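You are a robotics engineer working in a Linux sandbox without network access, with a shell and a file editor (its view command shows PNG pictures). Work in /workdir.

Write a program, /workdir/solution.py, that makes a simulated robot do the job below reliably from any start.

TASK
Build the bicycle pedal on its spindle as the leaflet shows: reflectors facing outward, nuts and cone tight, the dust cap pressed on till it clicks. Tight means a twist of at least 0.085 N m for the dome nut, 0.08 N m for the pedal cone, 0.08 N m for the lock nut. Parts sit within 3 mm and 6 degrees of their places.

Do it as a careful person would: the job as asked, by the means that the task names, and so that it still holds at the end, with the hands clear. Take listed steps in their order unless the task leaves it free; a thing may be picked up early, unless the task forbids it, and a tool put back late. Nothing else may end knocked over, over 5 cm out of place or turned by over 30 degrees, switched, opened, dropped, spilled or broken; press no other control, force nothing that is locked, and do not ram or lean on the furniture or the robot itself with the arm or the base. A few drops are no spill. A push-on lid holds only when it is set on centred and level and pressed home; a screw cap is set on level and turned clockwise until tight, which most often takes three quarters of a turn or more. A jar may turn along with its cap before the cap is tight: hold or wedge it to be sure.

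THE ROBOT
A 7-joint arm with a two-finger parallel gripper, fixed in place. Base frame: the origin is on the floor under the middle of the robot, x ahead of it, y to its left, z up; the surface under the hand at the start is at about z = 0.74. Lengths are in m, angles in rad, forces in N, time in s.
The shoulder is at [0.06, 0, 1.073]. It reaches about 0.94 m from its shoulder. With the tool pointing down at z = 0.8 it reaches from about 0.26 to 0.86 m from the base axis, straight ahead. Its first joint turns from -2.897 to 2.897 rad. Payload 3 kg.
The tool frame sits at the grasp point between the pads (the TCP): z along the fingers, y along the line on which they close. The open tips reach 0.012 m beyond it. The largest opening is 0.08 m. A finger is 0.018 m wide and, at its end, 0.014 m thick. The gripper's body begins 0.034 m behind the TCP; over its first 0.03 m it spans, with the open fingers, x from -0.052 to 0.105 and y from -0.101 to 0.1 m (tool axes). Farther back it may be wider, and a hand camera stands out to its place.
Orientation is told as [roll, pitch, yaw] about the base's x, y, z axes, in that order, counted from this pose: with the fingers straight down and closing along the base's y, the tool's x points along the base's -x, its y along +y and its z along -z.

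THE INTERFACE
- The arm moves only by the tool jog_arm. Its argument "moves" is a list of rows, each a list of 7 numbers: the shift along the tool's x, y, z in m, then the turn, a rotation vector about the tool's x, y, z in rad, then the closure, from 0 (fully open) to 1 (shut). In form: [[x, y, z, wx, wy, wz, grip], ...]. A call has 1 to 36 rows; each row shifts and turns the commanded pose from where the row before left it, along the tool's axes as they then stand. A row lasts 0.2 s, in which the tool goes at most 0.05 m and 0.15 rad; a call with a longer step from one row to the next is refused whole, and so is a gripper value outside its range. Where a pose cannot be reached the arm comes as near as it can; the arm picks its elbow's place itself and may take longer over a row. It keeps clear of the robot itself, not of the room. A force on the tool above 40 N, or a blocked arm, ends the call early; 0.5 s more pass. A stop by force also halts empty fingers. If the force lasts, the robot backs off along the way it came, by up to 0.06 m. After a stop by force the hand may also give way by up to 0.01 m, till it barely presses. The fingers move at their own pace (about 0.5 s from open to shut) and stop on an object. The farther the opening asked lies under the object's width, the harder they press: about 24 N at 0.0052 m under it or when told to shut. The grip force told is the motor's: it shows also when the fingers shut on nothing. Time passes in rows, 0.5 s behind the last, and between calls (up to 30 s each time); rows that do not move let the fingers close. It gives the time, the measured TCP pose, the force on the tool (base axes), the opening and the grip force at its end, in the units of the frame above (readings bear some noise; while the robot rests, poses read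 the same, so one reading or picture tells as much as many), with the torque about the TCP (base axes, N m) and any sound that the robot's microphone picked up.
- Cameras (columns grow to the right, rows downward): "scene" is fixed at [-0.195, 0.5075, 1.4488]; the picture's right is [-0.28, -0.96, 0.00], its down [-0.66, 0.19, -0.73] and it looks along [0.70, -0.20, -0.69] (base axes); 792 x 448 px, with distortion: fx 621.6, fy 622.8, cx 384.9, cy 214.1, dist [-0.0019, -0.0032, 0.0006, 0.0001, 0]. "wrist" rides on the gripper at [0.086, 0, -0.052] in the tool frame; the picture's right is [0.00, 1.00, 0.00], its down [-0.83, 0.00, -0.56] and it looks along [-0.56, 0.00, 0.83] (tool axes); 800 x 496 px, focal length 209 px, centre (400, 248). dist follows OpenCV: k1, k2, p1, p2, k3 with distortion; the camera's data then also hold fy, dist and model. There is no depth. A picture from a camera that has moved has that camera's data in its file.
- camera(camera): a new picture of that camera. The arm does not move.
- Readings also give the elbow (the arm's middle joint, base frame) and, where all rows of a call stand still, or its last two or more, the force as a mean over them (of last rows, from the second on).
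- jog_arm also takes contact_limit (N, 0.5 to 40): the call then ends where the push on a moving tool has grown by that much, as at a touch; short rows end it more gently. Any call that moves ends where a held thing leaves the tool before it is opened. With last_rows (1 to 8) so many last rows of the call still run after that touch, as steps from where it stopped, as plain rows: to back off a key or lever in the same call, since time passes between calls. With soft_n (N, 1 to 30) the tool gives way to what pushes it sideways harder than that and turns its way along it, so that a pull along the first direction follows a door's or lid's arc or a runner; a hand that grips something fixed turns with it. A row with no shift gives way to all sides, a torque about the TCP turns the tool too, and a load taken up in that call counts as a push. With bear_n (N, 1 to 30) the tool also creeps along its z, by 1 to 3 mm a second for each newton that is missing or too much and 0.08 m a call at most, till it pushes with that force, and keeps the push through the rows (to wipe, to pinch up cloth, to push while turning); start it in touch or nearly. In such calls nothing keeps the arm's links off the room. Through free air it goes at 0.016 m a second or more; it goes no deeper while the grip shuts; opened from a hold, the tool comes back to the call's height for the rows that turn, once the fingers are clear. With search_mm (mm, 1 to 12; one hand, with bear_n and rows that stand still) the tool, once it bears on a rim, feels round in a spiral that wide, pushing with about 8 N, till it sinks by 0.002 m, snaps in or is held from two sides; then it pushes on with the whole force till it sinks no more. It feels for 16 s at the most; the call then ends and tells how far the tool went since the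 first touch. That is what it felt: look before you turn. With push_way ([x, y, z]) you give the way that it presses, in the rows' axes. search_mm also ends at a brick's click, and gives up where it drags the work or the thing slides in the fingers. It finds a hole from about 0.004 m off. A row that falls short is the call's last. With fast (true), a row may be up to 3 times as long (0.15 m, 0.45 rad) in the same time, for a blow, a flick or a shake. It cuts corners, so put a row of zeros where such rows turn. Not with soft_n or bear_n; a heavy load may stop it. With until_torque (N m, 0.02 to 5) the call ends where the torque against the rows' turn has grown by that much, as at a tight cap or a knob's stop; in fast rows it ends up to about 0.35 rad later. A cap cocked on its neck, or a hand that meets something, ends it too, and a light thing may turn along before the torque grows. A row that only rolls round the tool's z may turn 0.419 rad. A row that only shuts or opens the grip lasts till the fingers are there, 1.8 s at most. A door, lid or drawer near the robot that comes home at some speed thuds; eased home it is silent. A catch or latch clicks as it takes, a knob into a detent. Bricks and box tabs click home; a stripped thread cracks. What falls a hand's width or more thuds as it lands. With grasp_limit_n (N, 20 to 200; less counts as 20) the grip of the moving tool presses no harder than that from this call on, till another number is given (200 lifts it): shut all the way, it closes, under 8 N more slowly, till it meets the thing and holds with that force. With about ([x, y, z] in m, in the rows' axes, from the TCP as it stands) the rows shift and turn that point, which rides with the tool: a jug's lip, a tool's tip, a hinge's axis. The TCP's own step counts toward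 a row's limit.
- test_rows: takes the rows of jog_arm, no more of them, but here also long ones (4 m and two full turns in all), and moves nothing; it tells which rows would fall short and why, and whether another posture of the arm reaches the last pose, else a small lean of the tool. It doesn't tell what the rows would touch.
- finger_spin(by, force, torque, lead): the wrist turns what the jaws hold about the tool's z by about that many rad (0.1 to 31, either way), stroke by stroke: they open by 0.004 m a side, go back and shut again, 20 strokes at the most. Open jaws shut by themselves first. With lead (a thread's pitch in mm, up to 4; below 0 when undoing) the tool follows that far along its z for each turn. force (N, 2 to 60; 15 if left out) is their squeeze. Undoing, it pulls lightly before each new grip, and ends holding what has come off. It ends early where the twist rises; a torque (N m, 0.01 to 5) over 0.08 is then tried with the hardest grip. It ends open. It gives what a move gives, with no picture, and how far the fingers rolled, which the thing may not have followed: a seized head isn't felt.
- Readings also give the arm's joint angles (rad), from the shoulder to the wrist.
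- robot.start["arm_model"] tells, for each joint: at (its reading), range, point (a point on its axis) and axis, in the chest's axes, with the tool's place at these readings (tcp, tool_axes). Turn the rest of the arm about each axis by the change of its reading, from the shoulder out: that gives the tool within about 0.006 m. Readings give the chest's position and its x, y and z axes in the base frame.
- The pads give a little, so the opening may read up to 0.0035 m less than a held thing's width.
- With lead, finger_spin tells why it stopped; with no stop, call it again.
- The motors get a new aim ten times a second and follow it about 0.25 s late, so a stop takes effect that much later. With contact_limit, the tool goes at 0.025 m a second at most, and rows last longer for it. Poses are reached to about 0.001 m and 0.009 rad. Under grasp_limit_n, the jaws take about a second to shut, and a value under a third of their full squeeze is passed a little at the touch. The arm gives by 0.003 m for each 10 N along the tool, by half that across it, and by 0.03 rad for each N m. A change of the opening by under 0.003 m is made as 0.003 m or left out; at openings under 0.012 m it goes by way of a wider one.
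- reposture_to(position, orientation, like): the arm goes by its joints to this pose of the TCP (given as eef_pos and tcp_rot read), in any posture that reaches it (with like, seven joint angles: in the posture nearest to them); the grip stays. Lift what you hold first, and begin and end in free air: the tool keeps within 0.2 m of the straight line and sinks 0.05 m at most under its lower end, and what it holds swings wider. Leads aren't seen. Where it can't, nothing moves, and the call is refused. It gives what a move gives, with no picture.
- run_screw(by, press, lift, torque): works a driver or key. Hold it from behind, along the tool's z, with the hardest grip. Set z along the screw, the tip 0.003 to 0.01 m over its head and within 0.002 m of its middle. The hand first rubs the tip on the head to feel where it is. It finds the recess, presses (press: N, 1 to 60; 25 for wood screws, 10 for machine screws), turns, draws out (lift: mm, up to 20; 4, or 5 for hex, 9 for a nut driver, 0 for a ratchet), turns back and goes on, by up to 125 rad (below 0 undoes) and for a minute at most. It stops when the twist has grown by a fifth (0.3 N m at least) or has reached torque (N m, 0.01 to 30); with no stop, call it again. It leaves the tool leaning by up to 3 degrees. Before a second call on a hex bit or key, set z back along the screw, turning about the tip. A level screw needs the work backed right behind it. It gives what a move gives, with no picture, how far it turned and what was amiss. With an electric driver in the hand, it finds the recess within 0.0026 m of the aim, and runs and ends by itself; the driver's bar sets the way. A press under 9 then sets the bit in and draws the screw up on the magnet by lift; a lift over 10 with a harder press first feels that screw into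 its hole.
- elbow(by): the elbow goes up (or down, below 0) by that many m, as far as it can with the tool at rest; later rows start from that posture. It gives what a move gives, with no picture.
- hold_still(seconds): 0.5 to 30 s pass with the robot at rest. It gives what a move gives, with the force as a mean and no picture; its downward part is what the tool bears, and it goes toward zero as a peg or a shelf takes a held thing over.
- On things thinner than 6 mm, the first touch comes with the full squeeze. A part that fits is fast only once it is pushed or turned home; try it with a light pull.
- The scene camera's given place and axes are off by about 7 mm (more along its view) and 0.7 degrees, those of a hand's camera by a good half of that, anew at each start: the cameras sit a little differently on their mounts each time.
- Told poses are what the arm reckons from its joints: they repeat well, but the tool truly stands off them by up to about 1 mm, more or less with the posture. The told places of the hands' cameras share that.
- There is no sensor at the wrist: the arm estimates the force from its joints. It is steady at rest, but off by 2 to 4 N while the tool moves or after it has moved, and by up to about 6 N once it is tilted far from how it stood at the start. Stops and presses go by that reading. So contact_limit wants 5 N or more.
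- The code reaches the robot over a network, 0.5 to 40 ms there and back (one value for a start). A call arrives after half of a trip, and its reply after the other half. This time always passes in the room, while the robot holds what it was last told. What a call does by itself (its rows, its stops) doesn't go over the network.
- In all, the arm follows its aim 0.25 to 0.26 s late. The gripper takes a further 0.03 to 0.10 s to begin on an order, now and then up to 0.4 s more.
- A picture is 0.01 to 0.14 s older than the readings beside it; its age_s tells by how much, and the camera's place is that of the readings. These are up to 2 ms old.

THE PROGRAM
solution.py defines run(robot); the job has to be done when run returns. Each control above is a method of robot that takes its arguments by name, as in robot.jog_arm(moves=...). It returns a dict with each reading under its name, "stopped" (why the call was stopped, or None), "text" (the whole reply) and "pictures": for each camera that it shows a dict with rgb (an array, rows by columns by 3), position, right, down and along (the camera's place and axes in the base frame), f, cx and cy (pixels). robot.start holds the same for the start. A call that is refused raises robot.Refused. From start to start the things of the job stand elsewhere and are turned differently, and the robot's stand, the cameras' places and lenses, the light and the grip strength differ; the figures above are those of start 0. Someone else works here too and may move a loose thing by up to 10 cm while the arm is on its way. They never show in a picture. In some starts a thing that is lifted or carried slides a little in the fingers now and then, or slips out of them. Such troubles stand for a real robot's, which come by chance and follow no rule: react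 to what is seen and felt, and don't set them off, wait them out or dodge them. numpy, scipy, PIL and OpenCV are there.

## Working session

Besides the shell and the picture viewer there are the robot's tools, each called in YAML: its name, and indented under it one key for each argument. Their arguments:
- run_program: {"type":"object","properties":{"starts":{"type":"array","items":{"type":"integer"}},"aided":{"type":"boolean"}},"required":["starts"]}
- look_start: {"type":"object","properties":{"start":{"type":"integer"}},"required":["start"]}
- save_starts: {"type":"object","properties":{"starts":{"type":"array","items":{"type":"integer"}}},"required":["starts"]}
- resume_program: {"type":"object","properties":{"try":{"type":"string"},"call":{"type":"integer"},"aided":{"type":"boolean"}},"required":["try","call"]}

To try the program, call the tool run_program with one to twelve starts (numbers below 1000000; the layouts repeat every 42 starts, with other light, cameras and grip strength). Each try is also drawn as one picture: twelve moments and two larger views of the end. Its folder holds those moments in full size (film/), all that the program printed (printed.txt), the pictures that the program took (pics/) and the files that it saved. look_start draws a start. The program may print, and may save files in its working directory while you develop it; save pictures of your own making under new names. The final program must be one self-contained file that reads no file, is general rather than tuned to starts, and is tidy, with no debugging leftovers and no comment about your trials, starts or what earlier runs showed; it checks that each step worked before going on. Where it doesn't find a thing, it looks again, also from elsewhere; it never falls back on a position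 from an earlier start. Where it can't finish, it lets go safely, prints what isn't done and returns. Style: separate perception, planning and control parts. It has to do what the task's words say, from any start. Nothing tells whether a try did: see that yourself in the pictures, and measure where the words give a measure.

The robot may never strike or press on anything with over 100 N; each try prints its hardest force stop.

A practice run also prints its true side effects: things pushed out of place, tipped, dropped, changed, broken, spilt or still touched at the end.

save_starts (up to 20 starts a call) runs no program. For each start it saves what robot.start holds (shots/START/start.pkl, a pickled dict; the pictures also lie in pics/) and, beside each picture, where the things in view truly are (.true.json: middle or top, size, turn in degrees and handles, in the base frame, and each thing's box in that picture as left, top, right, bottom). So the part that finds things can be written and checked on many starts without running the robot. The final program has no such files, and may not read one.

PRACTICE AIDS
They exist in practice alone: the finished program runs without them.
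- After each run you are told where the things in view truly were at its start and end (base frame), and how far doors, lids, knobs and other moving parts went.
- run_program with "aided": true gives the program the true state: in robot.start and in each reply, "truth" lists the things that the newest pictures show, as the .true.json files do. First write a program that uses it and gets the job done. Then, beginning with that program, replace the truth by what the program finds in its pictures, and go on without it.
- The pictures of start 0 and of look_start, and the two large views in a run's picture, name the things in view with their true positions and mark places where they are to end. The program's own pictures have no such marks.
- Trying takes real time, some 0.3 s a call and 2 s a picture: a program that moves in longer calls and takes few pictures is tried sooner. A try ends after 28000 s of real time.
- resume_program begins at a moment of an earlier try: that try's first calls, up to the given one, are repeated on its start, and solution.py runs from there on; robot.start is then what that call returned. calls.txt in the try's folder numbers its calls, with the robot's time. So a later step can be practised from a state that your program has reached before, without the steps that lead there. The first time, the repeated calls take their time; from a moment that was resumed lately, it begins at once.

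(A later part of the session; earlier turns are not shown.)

```bash
cd /workdir && cat src/a_geometry.py src/a_kit.py src/e_arm.py
```

```text
"""Builds the rubber-block bicycle pedal on its spindle.

Lengths are in mm, angles in rad, and poses are 4x4 matrices in the base frame.
"""
from contextlib import suppress
from dataclasses import dataclass, replace
from functools import cached_property, lru_cache, partial
from heapq import heapify, heappop, heappush
from itertools import chain, islice, product
from typing import Callable

import cv2
import numpy as np
from numpy import pi
from numpy.linalg import inv, norm
from scipy.ndimage import gaussian_filter1d
from scipy.spatial.transform import Rotation


# ======================================================================================
# Geometry
# ======================================================================================

def shift(x=0.0, y=0.0, z=0.0):
    pose = np.eye(4)
    pose[:3, 3] = x, y, z
    return pose


def turn(x=0.0, y=0.0, z=0.0):
    pose = np.eye(4)
    pose[:3, :3] = Rotation.from_rotvec([x, y, z]).as_matrix()
    return pose


def make_pose(axes, place):
    pose = shift(*place)
    pose[:3, :3] = Rotation.from_matrix(axes).as_matrix()
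    return pose


def upright(x, y, z, yaw=0.0):
    return shift(x, y, z) @ turn(z=yaw)


def carry(pose, points):
    return np.asarray(points) @ pose[:3, :3].T + pose[:3, 3]


def rotvec(pose):
    return Rotation.from_matrix(pose[:3, :3]).as_rotvec()


def yaw_of(pose):
    return np.arctan2(pose[1, 0], pose[0, 0])


def tilt_of(pose):
    return np.arccos(np.clip(pose[2, 2], -1, 1))


def wrap(angle, period=2 * pi):
    return (angle + period / 2) % period - period / 2


def polygon(radius, sides, x=0.0, y=0.0, phase=0.0):
    angles = phase + np.arange(sides) * 2 * pi / sides
    return np.c_[x + radius * np.cos(angles), y + radius * np.sin(angles)]


def rectangle(x0, x1, y0, y1):
    return np.array([[x0, y0], [x1, y0], [x1, y1], [x0, y1]], float)


class Shape:
    """A rigid model: sampled sharp edges, upright round rods, balls, and convex solids that hide them."""

    def __init__(self):
        self.points, self.tangents, self.rods, self.balls, self.solids, self.corners = [], [], [], [], [], []

    def line(self, start, end, count):
        start, end = np.array(start, float), np.array(end, float)
        self.points += [start + t * (end - start) for t in (np.arange(count) + 1) / (count + 1)]
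        self.tangents += [(end - start) / norm(end - start)] * count
        return self

    def arc(self, radius, z, angles, x=0.0, y=0.0):
        self.points += [[x + radius * np.cos(a), y + radius * np.sin(a), z] for a in angles]
        self.tangents += [[-np.sin(a), np.cos(a), 0] for a in angles]
        return self

    def ring(self, radius, z, count, x=0.0, y=0.0):
        return self.arc(radius, z, np.arange(count) * 2 * pi / count, x, y)

    def outline(self, corners, z, spacing):
        for a, b in zip(corners, np.roll(corners, -1, 0)):
            self.line([*a, z], [*b, z], max(2, round(norm(b - a) / spacing)))
        return self

    def solid(self, corners, z0, z1, pose=np.eye(4)):
        sides = np.roll(corners, -1, 0) - corners
        normals = np.c_[sides[:, 1], -sides[:, 0]] / norm(sides, axis=1)[:, None]
        limits = np.r_[(normals * corners).sum(1), z1, -z0]
        normals = np.r_[np.c_[normals, np.zeros(len(normals))], [[0, 0, 1], [0, 0, -1]]] @ pose[:3, :3].T
        self.solids.append((normals, limits + normals @ pose[:3, 3]))
        self.corners.append(carry(pose, [[*corner, z] for z in (z0, z1) for corner in corners]))
        return self

    def uprights(self, corners, z0, z1, count):
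        for corner in corners:
            self.line([*corner, z0], [*corner, z1], count)
        return self

    def rod(self, radius, z0, z1, count, x=0.0, y=0.0):
        self.rods.append((x, y, radius, np.linspace(z0, z1, count + 2)[1:-1]))
        return self.solid(polygon(radius, 16, x, y), z0, z1)

    def ball(self, radius, z):
        self.balls.append((radius, np.array([0, 0, z])))
        return self

    @cached_property
    def wireframes(self):
        """For each solid, points all along its edges."""
        frames = []
        for corners in self.corners:
            low, high = np.split(corners, 2)
            ends = zip(np.r_[low, high, low], np.r_[np.roll(low, 1, 0), np.roll(high, 1, 0), high])
            frames.append(np.concatenate([np.linspace(a, b, 2 + int(norm(b - a) / 10)) for a, b in ends]))
        return frames

    @cached_property
    def skeleton(self):
        points = np.concatenate(self.wireframes)
        return points[np.unique(np.round(points / 3), axis=0, return_index=True)[1]]

    @cached_property
    def middle(self):
        return (self.skeleton.min(0) + self.skeleton.max(0)) / 2

    @cached_property
    def radius(self):
        return norm(self.skeleton - self.middle, axis=1).max()

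    def edges(self, eye):
        """Points and tangents of all edges, with the outlines of rods and balls as seen from eye."""
        points, tangents = [np.reshape(self.points, (-1, 3))], [np.reshape(self.tangents, (-1, 3))]
        for x, y, radius, heights in self.rods:
            way = eye[:2] - [x, y]
            half = np.arccos(min(1, radius / norm(way)))
            for angle in np.arctan2(way[1], way[0]) + np.array([-half, half]):
                foot = [x + radius * np.cos(angle), y + radius * np.sin(angle), 0]
                points.append(foot + np.outer(heights, [0, 0, 1]))
                tangents.append(np.tile([0, 0, 1.0], (len(heights), 1)))
        for radius, centre in self.balls:
            way, *across = np.linalg.svd([eye - centre])[2]
            spokes = polygon(1, 32) @ across
            points.append(centre + radius * spokes)
            tangents.append(np.cross(way, spokes))
        return np.concatenate(points), np.concatenate(tangents)

    def chords(self, points, way, grow=0.0):
        """For each solid: after how many times way the points enter it, and after how many they leave it."""
        for normals, limits in self.solids:
            outside, rate = points @ normals.T - limits - grow, way @ normals.T
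            crossing = -outside / np.where(rate == 0, 1e-12, rate)
            yield np.where(rate < 0, crossing, -np.inf).max(-1), np.where(rate >= 0, crossing, np.inf).min(-1)

    def hides(self, points, eye, grow=-0.25):
        chords = self.chords(points, eye - points, grow)
        return np.any([enter.clip(min=0) < leave.clip(max=1) for enter, leave in chords], axis=0)

    def first_hit(self, points, way):
        """Where lines through the points first meet the shape, in multiples of way; infinite where they miss it."""
        return np.min([np.where(enter < leave, enter, np.inf) for enter, leave in self.chords(points, way)], axis=0)

    def distance(self, points):
        """A lower bound of each point's distance from the solids, below zero inside them."""
        return np.min([(points @ normals.T - limits).max(-1) for normals, limits in self.solids], axis=0)


# ---- The kit. Each part has its origin at the foot of its bore, and z up. ----

TABLE_Z = 740.0
SPINDLE_TIP = 143.0
ROD_X, ROD_TIP = 28.0, 83.0
SIDES = (-1, 1)
STAND_BASE, TRAY_BOARD = rectangle(-62, 62, -36, 36), rectangle(-62, 122, -32, 91.3)


def stand_shape():
    shape = Shape()
    base, block = STAND_BASE, rectangle(-31.4, 31.4, -20.5, 20.5)
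    shape.outline(base, 0.5, 6).outline(base, 7.3, 6).solid(base, 0, 7.3)
    shape.outline(block, 28.6, 8).solid(block, 7, 28.6)
    for a in SIDES:
        for b in SIDES:
            shape.outline(polygon(5.2, 6, 49 * a, 23 * b, pi / 6), 11.6, 1.7)
            shape.rod(2.9, 29, 40, 3, 24 * a, 15.85 * b).ring(1.45, 41.4, 8, 24 * a, 15.85 * b)
    shape.rod(8.8, 29, 36.7, 2).ring(8.8, 36.7, 16)
    shape.rod(4.5, 37, 119.1, 24).ring(4.5, 119.1, 20)
    return shape.rod(3.95, 119, 141.2, 14).ring(3.95, 141.2, 20).ring(3.0, SPINDLE_TIP, 24)


def add_plate(shape, z):
    for a in SIDES:
        shape.line([44 * a, -8, z], [44 * a, 8, z], 8).arc(15.5, z, a * np.linspace(1.02, 2.12, 8))
        for b in SIDES:
            shape.line([10 * a, 12.05 * b, z], [40 * a, 12.05 * b, z], 12)
            shape.arc(5, z, np.arctan2(b, a) + np.array([-0.45, 0, 0.45]), 39 * a, 7.05 * b)
    return shape.solid(rectangle(-44, 44, -12, 12), 0, z).solid(polygon(15.5, 16), 0, z)


def plate_shape():
    shape = add_plate(Shape(), 4).ring(12.45, 4, 36)
    return shape.ring(2.95, 4, 14, ROD_X).ring(2.95, 4, 14, -ROD_X)


def frame_shape():
    shape = add_plate(Shape(), 2.8)
    shape.rod(12, 3, 79.3, 14).ring(11.95, 82.3, 36).ring(10, 83.3, 32).ring(5.1, 79.3, 20)
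    for side in SIDES:
        x = ROD_X * side
        shape.rod(2.5, 3, 72.5, 10, x).ring(2.5, 72.5, 12, x).rod(2.5, 72.5, 80.5, 5, x).ring(1.6, ROD_TIP, 12, x)
    return shape


def tread_shape():
    slot = np.array([[15, 5.5], [11.7, 5.5], [11.7, 8.5], [7.7, 8.5]])
    block = rectangle(-12, 15, -11.95, 11.95)
    top = np.r_[block[:2], slot * [1, -1], slot[::-1], block[2:]]
    shape = Shape().outline(top, 68, 1.8).ring(3.1, 68, 20).outline(block, 0, 3)
    shape.uprights([(15, -5.5), (15, 5.5)], 8, 68, 10).line([15, -5.5, 8], [15, 5.5, 8], 6)
    return shape.uprights(block, 0, 68, 14).solid(block, 0, 68)


def reflector_shape():
    back, lens = rectangle(-1.4, 1.4, -7.9, 7.9), rectangle(1.4, 4.8, -5, 5)
    shape = Shape().outline(back, 59, 1.2).outline(lens, 58.7, 1.2).outline(back, 0, 1.2).outline(lens, 0, 1.2)
    shape.uprights(back, 0, 59, 14).uprights(lens[1:3], 0, 58.7, 14)
    return shape.solid(back, 0, 59).solid(lens, 0, 58.7)


def race_shape():
    return Shape().ring(9.3, 4.1, 40).ring(4.85, 4.1, 28).ring(9.3, 0.9, 24).solid(polygon(9.3, 16), 0.9, 4.1)


def dome_shape():
    shape = Shape().ring(6.9, 0, 28).rod(7, 0, 10, 8)
    return shape.ring(6.6, 10.2, 28).ball(6.6, 8.3).solid(polygon(4.5, 8), 10, 13).solid(polygon(1.5, 4), 13, 14.7)


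def cone_shape():
    shape = Shape().ring(9.9, 10, 36).ring(4.2, 10, 28).ring(9.9, 2.2, 28).rod(10, 2.2, 10, 5)
    return shape.ring(8.4, 0, 36).ring(4.6, 0, 28).solid(polygon(8.4, 16), 0, 2.2)


def lock_nut_shape():
    corners = polygon(8, 6)
    shape = Shape().outline(corners, 8, 1.3).ring(4.45, 8, 28).outline(corners, 0, 3)
    return shape.uprights(corners, 0, 8, 2).solid(corners, 0, 8)


def cap_shape():
    shape = Shape().ring(14.9, 0, 36).ring(12, 0, 36).ring(14.9, 31.4, 36).rod(14.9, 0, 31.4, 14)
    return shape.solid(polygon(5, 8), 31.4, 34.5)


def tray_shape():
    """The origin lies under the end plate's middle."""
    board, block = TRAY_BOARD, rectangle(-55, 35, 45.7, 83.2)
    shape = Shape().outline(board, 9.5, 6).outline(board, 0, 6).solid(board, 0, 9.5)
    return shape.outline(block, 25.7, 6).solid(block, 9.5, 25.7)


def leaflet_shape():
    """A sheet that leans on a prop. The origin is the middle of its front foot, and y points to its back."""
    shape = Shape().solid(np.array([[0, 0], [193, 0], [165, 265]]), -210, 210, turn(z=pi / 2) @ turn(x=pi / 2))
    corners = np.array([[-210, 0, 0], [210, 0, 0], [210, 165, 265], [-210, 165, 265]])
    for a, b in zip(corners, np.roll(corners, 1, 0)):
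        shape.line(a, b, 30)
    return shape


TRAY, LEAFLET = tray_shape(), leaflet_shape()
WHOLE_PEDAL = Shape().solid(rectangle(-44, 44, -12, 12), 38, 129).solid(polygon(15.5, 16), 38, 149)
STAND, PLATE, FRAME, TREAD, REFLECTOR = stand_shape(), plate_shape(), frame_shape(), tread_shape(), reflector_shape()
RACE, DOME, CONE, LOCK_NUT, CAP = race_shape(), dome_shape(), cone_shape(), lock_nut_shape(), cap_shape()

# ---- The hand, in the tool frame. ----

TIP = 12.0
PAD = np.array([[x, 0, z] for x in np.linspace(-9, 9, 10) for z in np.linspace(-6, TIP, 10)])
OPEN = 80.0
CAMERA_MOUNT = make_pose(np.array([[0, 1, 0], [-0.8275, 0, -0.5615], [-0.5615, 0, 0.8275]]).T, (86, 0, -52))
POINTING_DOWN = turn(y=pi)
SHOULDER = np.array([60.0, 0.0, 1073.0])
TWIST_MIDDLE, TWIST_SPAN = pi / 4, 2.86


def tool_pose(place, heading, lean=0.0):
    """The hand camera looks along heading, and lean swings the fingertips that way."""
    return upright(*place, heading) @ turn(y=-lean) @ POINTING_DOWN


def lean_of(up):
    """The lean at which a direction, given in the tool frame, points upward."""
    return np.arctan2(-up[0], -up[2])


def heading_of(tool):
    return np.arctan2(-tool[0, 1], tool[1, 1])


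def bearing_of(place):
    return np.arctan2(place[1] - SHOULDER[1], place[0] - SHOULDER[0])


def twist_of(tool):
    """The heading counted from the arm's own direction, within the wrist's range."""
    return wrap(heading_of(tool) - bearing_of(tool[:3, 3]) - TWIST_MIDDLE) + TWIST_MIDDLE


def swivel_between(start, goal):
    """The turn about the vertical from one tool pose to another, the way round that the wrist can go."""
    return twist_of(goal) - twist_of(start) + wrap(bearing_of(goal[:3, 3]) - bearing_of(start[:3, 3]))


@lru_cache
def hand_shape(gap, tip=TIP):
    shape = Shape().solid(rectangle(-24, 24, -101, 101), -100, -34).solid(rectangle(-52, -28, -21, 21), -92, -53)
    shape.solid(rectangle(-32, -24, -50, 50), -100, -42)
    for side in SIDES:
        for inner, outer, z0, z1 in ((0, 13.5, -6, tip), (7, 20, -16, -6), (10, 26, -34, -16)):
            y0, y1 = sorted((side * (gap / 2 + inner), side * (gap / 2 + outer)))
            shape.solid(rectangle(-9, 9, y0, y1), z0, z1)
    return shape


def pinch(shape, hold):
    """How wide a part is between the pads, how far aside its middle is, and how insecurely it would sit there."""
    points, way = carry(inv(hold), PAD), hold[1, :3]
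    left, right = shape.first_hit(points, way), -shape.first_hit(points, -way)
    if np.isfinite(left).sum() < 4:
        return 0.0, 0.0, np.inf
    width, patches = right.max() - left.min(), (PAD[left < left.min() + 0.3], PAD[right > right.max() - 0.3])
    skew = norm(patches[0].mean(0) - patches[1].mean(0)) / max(width, 1)
    slips = skew > 0.4 or any(patch[:, 2].min() > TIP - 1 for patch in patches)
    return width, left.min() + width / 2, np.inf if slips else 6 * skew + 3 / min(map(len, patches))


CAMERA_HOUSING = Shape().solid(rectangle(78, 112, -16, 16), -78, -40).solid(rectangle(30, 90, -6, 6), -115, -62)
HAND_BODY = np.concatenate([*hand_shape(0).corners[:3], CAMERA_HOUSING.corners[0]])


def resting(shape, *turns):
    """The poses of a shape that is turned in each of these ways and set on the ground."""
    poses = []
    for pose in turns:
        points = carry(pose, shape.skeleton)
        poses.append(shift(*-carry(pose, [0, 0, shape.middle[2]])[:2], -points[:, 2].min()) @ pose)
    return (np.eye(4), *poses)


def lying(*spins, tip=pi / 2):
    return [turn(y=tip) @ turn(z=spin) for spin in spins]


def hollow_end(inner, outer):
    """Pairs of points on the foot of a round part: one in its hollow, one on the rim."""
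    return np.stack([np.c_[polygon(radius, 12), np.zeros(12)] for radius in (inner, outer)], 1)


def tread_slot():
    """Pairs of points on a tread: one in the mouth of its slot, one on the face beside that."""
    front = [[[15, 2.5 * side, z], [15, 8.8 * side, z]] for side in SIDES for z in (15, 30, 45, 61, 63, 65)]
    return np.array(front + [[[9.7, y, 68], [5, y, 68]] for y in (-7, -5, -3, 3, 5, 7)])


def reflector_flanges():
    """Pairs of points on a reflector's front: one on a flange, which looks darker, and one on the lens beside it."""
    return np.array([[[1.4, 6.5 * side, z], [4.8, 2.5 * side, z]] for side in SIDES for z in range(18, 47, 7)])


ALL_ROUND, QUARTERS = tuple(np.arange(24) * pi / 12), tuple(np.arange(4) * pi / 2)


@dataclass(frozen=True, eq=False)
class Kind:
    """A kind of part, and how the hand holds it. Headings are the hand's, counted from the part's x."""
    name: str
    shape: Shape
    colour: str
    period: float               # turn about its bore after which it looks the same; 0 if it is round
    bore: float                 # radius of the hole or hollow in its top
    width: float                # between the jaws
    grip_height: float          # of the TCP over its foot, when it is fitted
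    headings: tuple             # with which it can be fitted
    rests: tuple                # ways in which it can rest on the table, upright first
    slant: float = 0.0          # how far the hand may lean when it is fitted
    steadiness: float = 0.03    # tilt from which it rights itself when it is let go
    spare_grips: tuple = ()     # headings and widths with which it can be moved, but not fitted
    two_ended: bool = False     # it looks much the same upside down, but has to be fitted the right way up
    hollows: np.ndarray = ()    # pairs of points whose contrast tells its ends and sides apart

    @property
    def grips(self):
        return [(heading, self.width) for heading in self.headings] + list(self.spare_grips)

    @property
    def tall(self):
        return self.grip_height > 40


RACE_KIND = Kind("ball race", RACE, "pale brass", 0, 5, 18.6, 12.3, ALL_ROUND, resting(RACE), slant=0.15)
FRAME_KIND = Kind("frame", FRAME, "steel", pi, 10, 24, 80, tuple(np.radians([-15, 15, 165, 195])),
                  resting(FRAME, *lying(pi / 2 - 0.09, pi / 2 + 0.09, tip=1.614), turn(y=pi)), steadiness=0.08,
                  spare_grips=(*((heading + pi / 4, 24) for heading in QUARTERS), (pi / 2, 61), (-pi / 2, 61)))
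TREAD_KIND = Kind("tread", TREAD, "black", 2 * pi, 0, 24, 70, (pi, 0), resting(TREAD, *lying(0)), steadiness=0.08,
                  spare_grips=tuple((a, 24 * abs(np.cos(a)) + 27 * abs(np.sin(a))) for a in ALL_ROUND),
                  two_ended=True, hollows=tread_slot())
REFLECTOR_KIND = Kind("reflector", REFLECTOR, "orange", 2 * pi, 0, 15.8, 59, (pi, 0),
                      resting(REFLECTOR, *lying(0, pi / 2)), slant=0.1, hollows=reflector_flanges())
PLATE_KIND = Kind("end plate", PLATE, "steel", pi, 13, 31, 8, (0, pi), resting(PLATE), slant=0.1)
DOME_KIND = Kind("dome nut", DOME, "brass", 0, 0, 14, 12.8, ALL_ROUND, resting(DOME, *lying(0)), steadiness=0.35,
                 two_ended=True)
CONE_KIND = Kind("cone", CONE, "dark steel", 0, 0, 20, 12.8, ALL_ROUND, resting(CONE, *lying(0)), steadiness=0.35,
                 two_ended=True)
LOCK_NUT_KIND = Kind("lock nut", LOCK_NUT, "steel", pi / 3, 4.8, 14, 12.8, ALL_ROUND[::4],
                     resting(LOCK_NUT, *lying(pi / 6)), steadiness=0.5, spare_grips=tuple((a, 16) for a in ALL_ROUND))
CAP_KIND = Kind("dust cap", CAP, "black", 0, 0, 30, 32, ALL_ROUND, resting(CAP, *lying(0)), steadiness=0.3,
                two_ended=True, hollows=hollow_end(9, 13.5))

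LOOSE_KINDS = (FRAME_KIND, TREAD_KIND, TREAD_KIND, CAP_KIND, CONE_KIND, DOME_KIND, DOME_KIND, LOCK_NUT_KIND)
TRAY_PLACES = ((RACE_KIND, upright(91.5, 1.5, 20)), (RACE_KIND, upright(84.5, 64.5, 20)),
               (REFLECTOR_KIND, upright(13, 64.5, 10)), (REFLECTOR_KIND, upright(-33, 64.5, 10, pi)),
               (PLATE_KIND, upright(0, 0, 22)))


@dataclass(eq=False)
class Part:
    kind: Kind
    pose: np.ndarray                        # as last known
    place: np.ndarray = None                # where it comes in the tray, if it does
    stowed: bool = False                    # it is at that place
    lost: bool = False
    fitted: bool = False
    use_cost: Callable = lambda hold: 0     # how ill a hold suits its fitting


# ======================================================================================
# Control
# ======================================================================================

class Unfinished(Exception):
    """The job cannot be finished."""


class Setback(Exception):
    """A step went wrong in a way that another attempt may mend."""


class NoGrasp(Setback):
    """The hand cannot get at a part in the way that is needed."""


class Dropped(Setback):
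    def __str__(self):
        return "the part has left the fingers"


class Arm:
    """Moves the hand to poses in the base frame, keeping track of the pose last commanded."""

    def __init__(self, robot):
        self.robot, self.reading = robot, robot.start
        self.mount = CAMERA_MOUNT
        self.closure = float(np.clip(1 - self.gap / OPEN, 0, 1)) if self.reading["grasp_force"] < 5 else 1.0
        self.offset = np.zeros(3)
        self.aim = self.measured

    @property
    def gap(self):
        return 1000 * self.reading["finger_gap"]

    @property
    def force(self):
        return np.array(self.reading["wrist_force"])

    @property
    def measured(self):
        """The tool's pose by the last reading, shifted into the frame in which the hand camera is told."""
        axes = Rotation.from_euler("xyz", self.reading["tcp_rot"]).as_matrix() @ POINTING_DOWN[:3, :3]
        return make_pose(axes, 1000 * np.array(self.reading["eef_pos"]) + self.offset)

    def call(self, control, **arguments):
        try:
            return getattr(self.robot, control)(**arguments)
        except self.robot.Refused as refusal:
            raise Setback(f"the robot refused a call: {refusal}") from refusal

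    def look(self):
        view = View(self.call("camera", camera="wrist")["pictures"]["wrist"], self.mount, self.gap)
        change = 0.8 * (view.tool - self.measured)[:3, 3]
        self.offset = self.offset + change
        self.aim = shift(*change) @ self.aim
        return view

    def rows_to(self, goals, stride, sweep):
        """Rows that lead straight from goal to goal, and the commanded pose after each."""
        rows, poses = [], [self.aim]
        for goal in goals:
            start = poses[-1]
            count = path_length(start, goal, stride, sweep)
            for share in np.arange(1, count + 1) / count:
                step = inv(poses[-1]) @ between(start, goal, share)
                slide, swing = step[:3, 3].round(1), rotvec(step).round(3)
                rows.append([*map(float, slide / 1000), *map(float, swing), self.closure])
                poses.append(poses[-1] @ shift(*slide) @ turn(*swing))
        return rows, poses

    def can_reach(self, *goals):
        with suppress(Setback):
            return "every row is in reach" in self.call("test_rows", moves=self.rows_to(goals, 200, 0.6)[0][:36])["text"]
        return False

    def raise_elbow(self):
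        """The elbow drifts aside as the arm works, while the plans count on its being up."""
        way = wrist_of(self.aim) - SHOULDER
        aside = (1000 * np.array(self.reading["elbow"]) - SHOULDER) @ [-way[1], way[0], 0] / norm(way[:2])
        if abs(aside) > 60:
            self.reading = self.call("elbow", by=0.2)
            note('  elbow %.0f -> %.0f' % (aside, (1000 * np.array(self.reading["elbow"]) - SHOULDER) @ [-way[1], way[0], 0] / norm(way[:2])), (self.measured - self.aim)[:3, 3].round(1))  #D

    def move(self, *goals, stride=40.0, sweep=0.14, sync=True, **limits):
        """Returns whether the hand came to the last goal without a stop."""
        rows, poses = self.rows_to(goals, stride, sweep)
        for first in range(0, len(rows), 36):
            self.reading = self.call("jog_arm", moves=rows[first:first + 36], **limits)
            stop = self.reading["stopped"]
            if stop:
                self.aim = self.stop_pose(poses[first:first + 37]) if "row's line" in stop else self.measured
                if "left the tool" in stop:
                    raise Dropped
                return False
        self.aim = poses[-1]
        slack = (self.measured - self.aim)[:3, 3]
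        self.aim = shift(*(0.3 * slack * (sync and norm(slack) < 1.5))) @ self.aim
        return True

    def stop_pose(self, poses):
        """After a touch, the commanded pose is that point of the rows' path which lies nearest to the tool."""
        measured, options = self.measured, []
        for start, end in zip(poses, poses[1:]):
            way, rest = (np.r_[step[:3, 3], 100 * rotvec(step)] for step in (inv(start) @ end, inv(start) @ measured))
            share = np.clip(way @ rest / max(way @ way, 1e-9), 0, 1)
            options.append((norm(rest - share * way), between(start, end, share)))
        miss, pose = min(options, key=lambda option: option[0])
        return pose if miss < 3 else measured

    def go(self, *goals, **options):
        """Moves through free air, and makes sure of having arrived."""
        for _ in range(3):
            if not self.move(*goals, goals[-1], **options):
                raise Setback(f"the arm was stopped: {self.reading['stopped']}")
            miss = inv(self.aim) @ self.measured
            if norm(miss[:3, 3]) < 1.6 and norm(rotvec(miss)) < 0.013:
                return
            self.aim, goals = self.measured, goals[-1:]
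        if norm(miss[:3, 3]) > 4:
            raise Setback("the arm does not reach its goal")

    def reach_down(self, goal):
        """Lowers the open hand round a part, gently."""
        for _ in range(2):
            if self.move(goal, goal, goal, stride=4, contact_limit=9):
                break
        if norm((self.measured - goal)[:3, 3]) > 2.5:
            raise Setback("the hand does not come down to the part")

    def press(self, goal, most):
        """Pushes down harder and harder at a pose, up to that many N. Returns whether something has clicked."""
        for depth in np.arange(0, 14, 1.5):
            free = self.move(shift(z=-depth) @ goal, shift(z=-depth) @ goal, stride=1.5, sync=False)
            note('  pressed', self.reading.get('heard'), self.force, (self.measured - goal)[:3, 3].round(1))  #D
            if "snap" in self.reading.get("heard", ""):
                return True
            if not free or self.force[2] > most or (self.measured - goal)[2, 3] < -3:
                break
        return False

    def jaws(self, gap):
        self.closure = float(np.clip(1 - gap / OPEN, 0, 1))
        self.reading = self.call("jog_arm", moves=[[0.0] * 6 + [self.closure]])

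    def roll(self, angle):
        self.move(self.aim @ turn(z=angle), self.aim @ turn(z=angle))

    def strokes(self, count, angle, start):
        """Turns a nut clockwise stroke by stroke, beginning and ending with open jaws at the pose start."""
        def rows(roll, closure):
            return [[0.0] * 6 + [closure]] + [[0.0] * 5 + [roll / 3, closure]] * 3 + [[0.0] * 6 + [closure]]

        for first in range(0, count, 3):
            stroke = rows(angle, 1.0) + rows(-angle, self.closure)
            self.reading = self.call("jog_arm", moves=stroke * min(3, count - first))
            if "thud" in self.reading.get("heard", ""):
                raise Setback("something has fallen")
            if self.reading["stopped"]:
                self.aim = self.measured
                self.jaws(OPEN * (1 - self.closure))
            self.go(start)

    def spin(self, start, **how):
        """A stroke of the robot's own nut turning, which ends with open jaws. Returns whether the twist was reached."""
        self.go(start)
        self.reading = self.call("finger_spin", **how)
        self.aim, self.closure = self.measured, float(np.clip(1 - self.gap / OPEN, 0, 1))
        note('  spin', how['torque'], self.reading['text'][self.reading['text'].find('fingers rolled'):][:64].replace('\n', ' '))  #D
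        return "twist at the wrist rose" in self.reading["text"]
```

```bash
cd /workdir && cat src/f_workshop.py
```

```text
# ======================================================================================
# Finding and fetching parts
# ======================================================================================

class Workshop:
    """Knows where things are, and fetches parts."""

    def __init__(self, arm):
        self.arm = arm
        self.stand = self.tray = self.leaflet = self.table = None
        self.evidence = self.background = None      # the survey's views: whole, and with the kit's parts left out
        self.parts, self.failed_grasps = [], []
        self.held = self.hold = self.taken_with = None

    def fixtures(self):
        things = (STAND, self.stand), (TRAY, self.tray), (LEAFLET, self.leaflet)
        return [(shape, pose) for shape, pose in things if pose is not None]

    def obstacles(self, *but):
        return self.fixtures() + [(part.kind.shape, part.pose) for part in self.parts
                                  if not part.lost and part not in (self.held, *but)]

    def screens(self, part, *but):
        """The things that may hide a part from the camera."""
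        at = self.arm.aim if part is self.held else part.pose
        return [(shape, pose) for shape, pose in self.obstacles(part, *but) if norm((pose - at)[:2, 3]) < 130 + shape.radius]

    def room(self, *but):
        return Room(self.obstacles(*but), self.evidence, self.failed_grasps)

    def load(self):
        return [(self.held.kind.shape, self.hold)] if self.held else []

    def travel(self, goal):
        self.arm.go(*route(self.arm.aim, goal, self.arm.gap, self.obstacles(), self.load()))
        self.arm.raise_elbow()

    def look_from(self, tool):
        self.travel(tool)
        view = self.arm.look()
        view.hand += [(shape, view.tool @ hold) for shape, hold in self.load()]
        return view

    def look_at(self, place, twists):
        """Close views of a place, one for each twist with which the arm gets there."""
        arm, views = self.arm, []
        for twist in twists:
            for tool in islice(viewpoints(place, twist, arm.gap, self.obstacles()), 4):
                if arm.can_reach(*route(arm.aim, tool, arm.gap, self.obstacles())):
                    views.append(self.look_from(tool))
                    break
        return views

    def rise(self, height):
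        self.arm.go(drawn_in(shift(z=max(0, height - self.arm.aim[2, 3])) @ self.arm.aim, 4), stride=15)

    # ---- Finding ----

    def first_views(self):
        """The pictures at the start, then ones from a sweep high over the tables."""
        pictures = self.arm.robot.start["pictures"]
        yield View(pictures["scene"])
        yield View(pictures["wrist"], self.arm.mount, self.arm.gap)
        first = bearing_of(self.arm.aim[:3, 3])
        for bearing in (*np.arange(first, 1.9, 0.5), *np.arange(1.5, -1.9, -0.5)):
            self.arm.go(lookout(carry(upright(*SHOULDER, bearing), [520, 0, 0])))
            yield self.arm.look()

    def find_fixtures(self):
        """Finds the tray, the stand and the leaflet; returns the views from above that showed them."""
        self.rise(LOOKOUT_Z)
        for view in self.first_views():
            work = find_work(Evidence([view]), SHOULDER, 900)
            if work:
                tray, stand = work
                near = np.sign(wrap(bearing_of(self.arm.aim[:3, 3]) - bearing_of(stand[:3, 3]))) or 1
                views = [self.look_from(lookout(stand[:3, 3], 130 * side)) for side in (near, -near)]
                evidence = Evidence(views)
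                work = find_work(evidence, tray[:3, 3], 150)
                if work:
                    self.tray, self.stand = work
                    self.leaflet = find_leaflet(evidence, self.stand)
                    return views
        raise Unfinished("the stand and the tray of the pedal's kit were not found")

    def beside_stand(self, side):
        place = self.stand[:3, 3] + carry(turn(z=yaw_of(self.leaflet)), [270 * side, -20, 190])
        return within_reach(place, bearing_of(place))

    def survey(self):
        """Looks at the stand from all round, which also shows how the hand camera sits, and finds the parts."""
        far = self.find_fixtures()
        side = np.sign(wrap(bearing_of(self.arm.aim[:3, 3]) - bearing_of(self.stand[:3, 3]))) or 1
        far.append(self.look_from(self.beside_stand(side)))
        place = self.stand[:3, 3] + [0, 0, 170]
        near = [self.look_from(drawn_in(tool_pose(place, bearing_of(place) + twist) @ shift(x=-15)))
                for twist in np.radians([-100, -45, 10, 65, 120, 180])]
        far.append(self.look_from(self.beside_stand(-side)))
        self.stand, self.arm.mount, score = calibrate(refined(Evidence(near), STAND_PATTERN, self.stand), near, far)
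        note('stand', ps(self.stand), 'cal %.2f' % score, (inv(CAMERA_MOUNT) @ self.arm.mount)[:3, 3].round(1))  #D
        if score < 0.5:
            raise Setback("the pictures of the stand do not agree")
        self.evidence = Evidence(near + far)
        self.leaflet = refined(self.evidence, LEAFLET_PATTERN, self.leaflet)
        self.tray = fit_pose(TRAY, refined(self.evidence, TRAY_PATTERN, self.tray), near + far, ON_TABLE, COARSE)
        note('tray', ps(self.tray), 'leaflet', ps(self.leaflet))  #D
        self.parts = [Part(kind, self.tray @ place, place, stowed=True) for kind, place in TRAY_PLACES]
        self.parts += [Part(kind, self.stand, lost=True) for kind in LOOSE_KINDS]
        self.table = table_top(self.evidence, self.stand[:3, 3])
        for _ in range(2):      # the parts that are found first may hide others in some of the views
            find_parts(near + far, self.parts, self.stand[:3, 3], self.table, self.obstacles())
        self.background = Evidence(near + far, self.obstacles()[3:])

    def follow_tray(self, views):
        """Follows the tray if it has been moved, with the parts that are still in it."""
        self.tray = follow_tray(self.tray, views)
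        for part in self.parts:
            if part.stowed:
                pose, score = settle(part.kind, [self.tray @ part.place], views, self.screens(part))
                note(' tray', ps(self.tray), part.kind.name, part.lost, '%.2f' % score)  #D
                if score > SEEN or not part.lost:
                    part.pose, part.lost = pose if score > SEEN else self.tray @ part.place, False

    def leads(self, part, views, centre, radius):
        """Places where the colour of a lost part shows anew, and the evidence for them."""
        evidence = Evidence(views, self.obstacles()[2:])
        ground = self.room().ground(grid(centre, radius, 3))
        return fresh_patches(evidence, self.background, part.kind, ground, self.table), evidence

    def sighting(self, part, views, place):
        """The pose that a lost part most likely has, near a place or back in the tray, and the merit of that."""
        seeds, evidence = self.leads(part, views, place, 130)
        options = list(stray_sightings(evidence, self.background, part.kind, seeds[:8], self.table, self.obstacles()))
        if part.place is not None:
            options.append(stowed_sighting(part, self.tray, views, self.obstacles()))
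        return best_of(options)

    def tours(self):
        """Ever more views for the search: none, two from high up, then those of two rounds lower down."""
        around = carry(upright(*self.stand[:3, 3], yaw_of(self.leaflet)),
                       [[0, -170, 0], [-220, -170, 0], [-220, 40, 0], [220, 40, 0], [220, -170, 0]])
        yield []
        yield [self.look_from(lookout(self.stand[:3, 3], 130 * side)) for side in SIDES]
        for places, twist in ((around, 0.3), (around[::-1], 2.4)):
            yield [view for place in places for view in self.look_at(place, [twist])]

    def locate(self, part):
        """Searches for a lost part: where it was last known, then ever farther afield. Returns whether it is found."""
        views, visited, best = [], [], (None, 0.0)
        for tour in self.tours():
            views += tour
            places = list(self.leads(part, views, self.stand[:3, 3], 480)[0][:4]) if tour else [part.pose[:3, 3]]
            while places and best[1] < CERTAIN:
                place = on_table(places.pop(0))
                if any(norm(place - other) < 60 for other in visited):
                    continue
                visited.append(place)
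                views += self.look_at(place, (0, 1.6, pi)) or [self.look_from(lookout(place))]
                self.follow_tray(views[-3:])
                if not part.lost:
                    return True
                pose, merit = self.sighting(part, views[-3:], place)
                note(' SIGHTING', part.kind.name, place.round(), pose is not None and ps(pose), '%.2f' % merit)  #D
                middle = on_table(carry(pose, part.kind.shape.middle)) if merit > LIKELY else place
                if all(norm(middle - other) >= 60 for other in visited):
                    places.insert(0, middle)
                else:
                    best = best_of([best, (pose, merit)])
            if best[1] > (CONVINCING if tour else CERTAIN):
                break
        else:
            find_parts(views, [part], self.stand[:3, 3], self.table, self.obstacles())
        if part.lost and best[1] > LIKELY:
            part.pose, part.lost = best[0], False
        part.stowed = part.place is not None and norm((part.pose - self.tray @ part.place)[:3, 3]) < 3
        return not part.lost

    def confirm(self, part, views):
        """Checks that a part is where it was thought to be, and takes its pose anew."""
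        guesses = [part.pose] if part.stowed else lookalikes(part.kind, part.pose)
        pose, score = settle(part.kind, guesses, views, self.screens(part))
        note(' confirm', part.kind.name, ps(pose), 'moved %.1f' % norm((pose - part.pose)[:3, 3]), '%.2f' % score)  #D
        if score < SEEN:
            part.lost = True
            raise Setback(f"the {part.kind.name} is not where it was")
        part.pose = pose

    # ---- Fetching ----

    def pick(self, part, plan):
        """Takes a part with the grasp that plan() gives, planning anew if the part turns out to rest otherwise."""
        def as_expected(distance, angle):
            change = inv(expected) @ part.pose
            return norm(change[:3, 3]) < distance and norm(rotvec(change)) < angle

        arm, views = self.arm, []
        for distance in (1.5, 3, 5, 5):
            grasp, expected = plan(), part.pose
            if (not views or norm(rotvec(inv(arm.aim) @ grasp.tool)) > 0.3 or norm((arm.aim - grasp.tool)[:2, 3]) > 25
                    or abs(arm.gap - grasp.gap) > 3):
                self.rise(TABLE_Z + 110)
                arm.jaws(grasp.gap)
                views.append(self.look_from(drawn_in(shift(z=max(45, TABLE_Z + 110 - grasp.tool[2, 3])) @ grasp.tool)))
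                self.confirm(part, views)
            if as_expected(distance, distance / 30):
                arm.go(drawn_in(shift(z=26) @ part.pose @ inv(expected) @ grasp.tool, 4))
                views.append(arm.look())
                self.confirm(part, views)
                if as_expected(distance + 3, 0.2):
                    tool = part.pose @ inv(expected) @ grasp.tool
                    return self.grip(part, replace(grasp, tool=shift(z=max(0, (grasp.tool - tool)[2, 3])) @ tool))
        raise Setback(f"the pictures of the {part.kind.name} do not agree")

    def grip(self, part, grasp):
        """Lowers the open hand from over a part, closes it, looks how it holds the part, and lifts that."""
        arm, kind = self.arm, part.kind
        self.failed_grasps.append(grasp.tool)
        arm.reach_down(grasp.tool)
        arm.jaws(0)
        if not max(0.7 * min(kind.width, grasp.width) - 1, 1) < arm.gap < grasp.width + 3:
            part.lost = True
            raise Setback(f"the jaws closed to {arm.gap:.1f} mm on the {kind.name}")
        self.failed_grasps.pop()
        view = arm.look()
        tag(kind.name + ' gripped')  #D
        self.hold = hold_at_rest(kind, part.pose, view, self.screens(part))
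        self.held, self.taken_with, part.stowed = part, Grasp(view.tool, arm.gap), False
        note(' took', kind.name, 'gap %.1f' % arm.gap, 'lean %.0f twist %.0f' % (np.degrees(lean_of(arm.aim[2, :3])), np.degrees(twist_of(arm.aim))), 'hold', ps(POINTING_DOWN @ self.hold))  #D
        self.rise(arm.aim[2, 3] + 25)

    def has_dropped(self):
        return self.held and self.arm.gap < 0.4 * self.taken_with.width

    def check_hold(self):
        """Looks at how the part hangs in the fingers."""
        if self.has_dropped():
            raise Dropped
        self.hold = hold_in_flight(self.held.kind, self.hold, self.arm.look(), self.screens(self.held))

    def release(self, opening=10):
        part, self.held = self.held, None
        part.pose = self.arm.measured @ self.hold
        self.arm.jaws(self.arm.gap + opening)

    def landing(self, part, hold, width, spots, *via):
        """The best pose in which the arm can set a part down, coming by way of some others; or None."""
        room, start = self.room(part), (self.arm.aim, *via)[-1]
        for _, tool in islice(landings(part, hold, width, spots, room), 12):
            way = route(start, drawn_in(shift(z=60) @ tool, 4), width, room.obstacles, [(part.kind.shape, hold)])
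            if self.arm.can_reach(*via, *way, tool):
                return tool
        return None

    def put_down(self):
        """Leaves the held part on the table, upright or one step nearer to that; failing this, where it was taken."""
        arm, part = self.arm, self.held
        spots = self.room().free_spots(part.pose[:3, 3])
        for rise in (60, 12):
            tool = self.landing(part, self.hold, arm.gap, spots)
            tool = self.taken_with.tool if tool is None else tool
            if rise > 20 or norm((tool - arm.aim)[:2, 3]) > 10 or norm(rotvec(inv(tool) @ arm.aim)) > 0.3:
                self.travel(drawn_in(shift(z=60) @ tool, 4))
                self.check_hold()
        arm.go(drawn_in(shift(z=rise) @ tool, 4))
        for _ in range(2):
            arm.move(shift(z=-0.5) @ tool, stride=1.5, contact_limit=6)
        self.release()
        self.rise(TABLE_Z + 120)
        note(' put down', part.kind.name, ps(part.pose), 'lean %.0f' % np.degrees(lean_of(arm.aim[2, :3])))  #D
        if tool is not self.taken_with.tool and tilt_of(part.pose) < part.kind.steadiness + 0.1:
            part.pose = upright(*on_table(part.pose[:3, 3]), yaw_of(part.pose))
            part.lost = part.kind is REFLECTOR_KIND     # it topples easily, which a single view does not show
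        else:
            part.lost = 0.08 < abs(part.pose[2, 2]) < 0.99

    def bring_closer(self, part):
        """Moves a part to a free spot within easy reach."""
        def plan():
            spots = self.room(part).free_spots(part.pose[:3, 3])
            for grasp in islice(moving_grasps(part, spots, self.room(part)), 25):
                way = route(self.arm.aim, drawn_in(shift(z=60) @ grasp.tool), grasp.gap, self.obstacles())
                if self.arm.can_reach(*way, grasp.tool) and self.landing(
                        part, inv(grasp.tool) @ part.pose, grasp.width, spots, *way) is not None:
                    return grasp
            raise NoGrasp(f"there is no way to take the {part.kind.name}")

        self.pick(part, plan)
        self.put_down()

    def make_room(self, part):
        """Moves aside the loose part that is most in the way of taking another."""
        loose = [other for other in self.parts if not (other.fitted or other.lost or other is part)]
        room = self.room(part, *loose)
        grasp = next(moving_grasps(part, room.free_spots(part.pose[:3, 3]), room), None)
        gaps = clearances(grasp.tool, grasp.gap, [(other.kind.shape, other.pose) for other in loose])[1:] if grasp else ()
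        if min(gaps, default=np.inf) > 10:
            raise NoGrasp(f"there is no way to take the {part.kind.name}")
        note(' MAKE ROOM', loose[gaps.argmin()].kind.name, gaps.min())  #D
        self.bring_closer(loose[gaps.argmin()])

    def rake(self, part):
        """Pushes a part that is beyond the hand's reach along the table, with a tread as the rake."""
        def plan():
            for grasp in fitting_grasps(tread, self.room(tread)):
                if any(raking_strokes(part, inv(grasp.tool) @ tread.pose, self.room(part, tread))):
                    return grasp
            raise NoGrasp(f"the {part.kind.name} is out of reach")

        arm = self.arm
        treads = [other for other in self.parts if other.kind is TREAD_KIND and not (other.fitted or other.lost or other is part)]
        if not treads:
            raise NoGrasp(f"the {part.kind.name} is out of reach")
        tread = min(treads, key=lambda tread: norm(tread.pose[:2, 3]))
        self.pick(tread, plan)
        for start, end in islice(raking_strokes(part, self.hold, self.room(part)), 1):
            note(' RAKE', ps(start), ps(end))  #D
            self.travel(drawn_in(shift(z=30) @ start, 4))
            self.check_hold()
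            arm.reach_down(start)
            part.pose, part.lost = shift(*(end - start)[:3, 3]) @ part.pose, True
            arm.move(end, stride=4, contact_limit=9)
            self.rise(arm.aim[2, 3] + 40)
        self.put_down()

    def make_accessible(self, part):
        """Does something about a part that cannot be taken for fitting as it rests."""
        for remedy in (self.bring_closer, self.make_room):
            with suppress(NoGrasp):
                return remedy(part)
        return self.rake(part)

    def fetch(self, part):
        """Ends with the part in the fingers, in a hold that suits its fitting."""
        def plan():
            for grasp in fitting_grasps(part, self.room(part)):
                return grasp
            raise NoGrasp(f"the {part.kind.name} cannot be taken as it rests")

        if self.held:
            self.put_down()
        for _ in range(7):
            if part.lost and not self.locate(part):
                raise Unfinished(f"the {part.kind.name} is nowhere to be seen")
            try:
                return self.pick(part, plan)
            except NoGrasp:
                self.make_accessible(part)
        raise Setback(f"the {part.kind.name} does not come to rest upright")

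    def clear_the_way(self):
        """Brings closer those parts that are out of reach, or that the growing pedal would hem in."""
        def attempt(part):
            if self.held:
                self.put_down()
            room = Room([*self.fixtures(), (WHOLE_PEDAL, self.stand)], self.evidence)
            with suppress(NoGrasp):
                for _ in range(4):
                    if (not part.lost or self.locate(part)) and not any(fitting_grasps(part, room)):
                        self.make_accessible(part)

        for part in self.parts:
            if part.place is None:
                self.persist(lambda: attempt(part))

    # ---- Mending ----

    def persist(self, action, attempts=8):
        """Repeats an action until it goes through, drawing the hand back after each setback."""
        for _ in range(attempts):
            try:
                return action()
            except Setback as setback:
                print(f"Setback: {setback}.")
                note('SETBACK', setback, self.arm.aim[:3, 3].round())  #D
                self.draw_back()
        raise Unfinished("there were too many setbacks")

    def draw_back(self):
        """Lifts the hand clear, and takes note if it has lost what it held."""
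        for _ in range(2):
            with suppress(Setback):
                if self.has_dropped():
                    self.held.pose, self.held.lost, self.held = self.arm.measured @ self.hold, True, None
                if not self.held and self.arm.closure == 1:
                    self.arm.jaws(self.arm.gap + 10)
                return self.rise(max(TABLE_Z + 170, self.arm.aim[2, 3] + 20))

    def withdraw(self):
        """Leaves what the hand holds on the table, and lifts the hand clear of everything."""
        def attempt():
            if self.held:
                self.put_down()
            self.rise(LOOKOUT_Z)

        with suppress(Unfinished):
            self.persist(attempt, 3)
```

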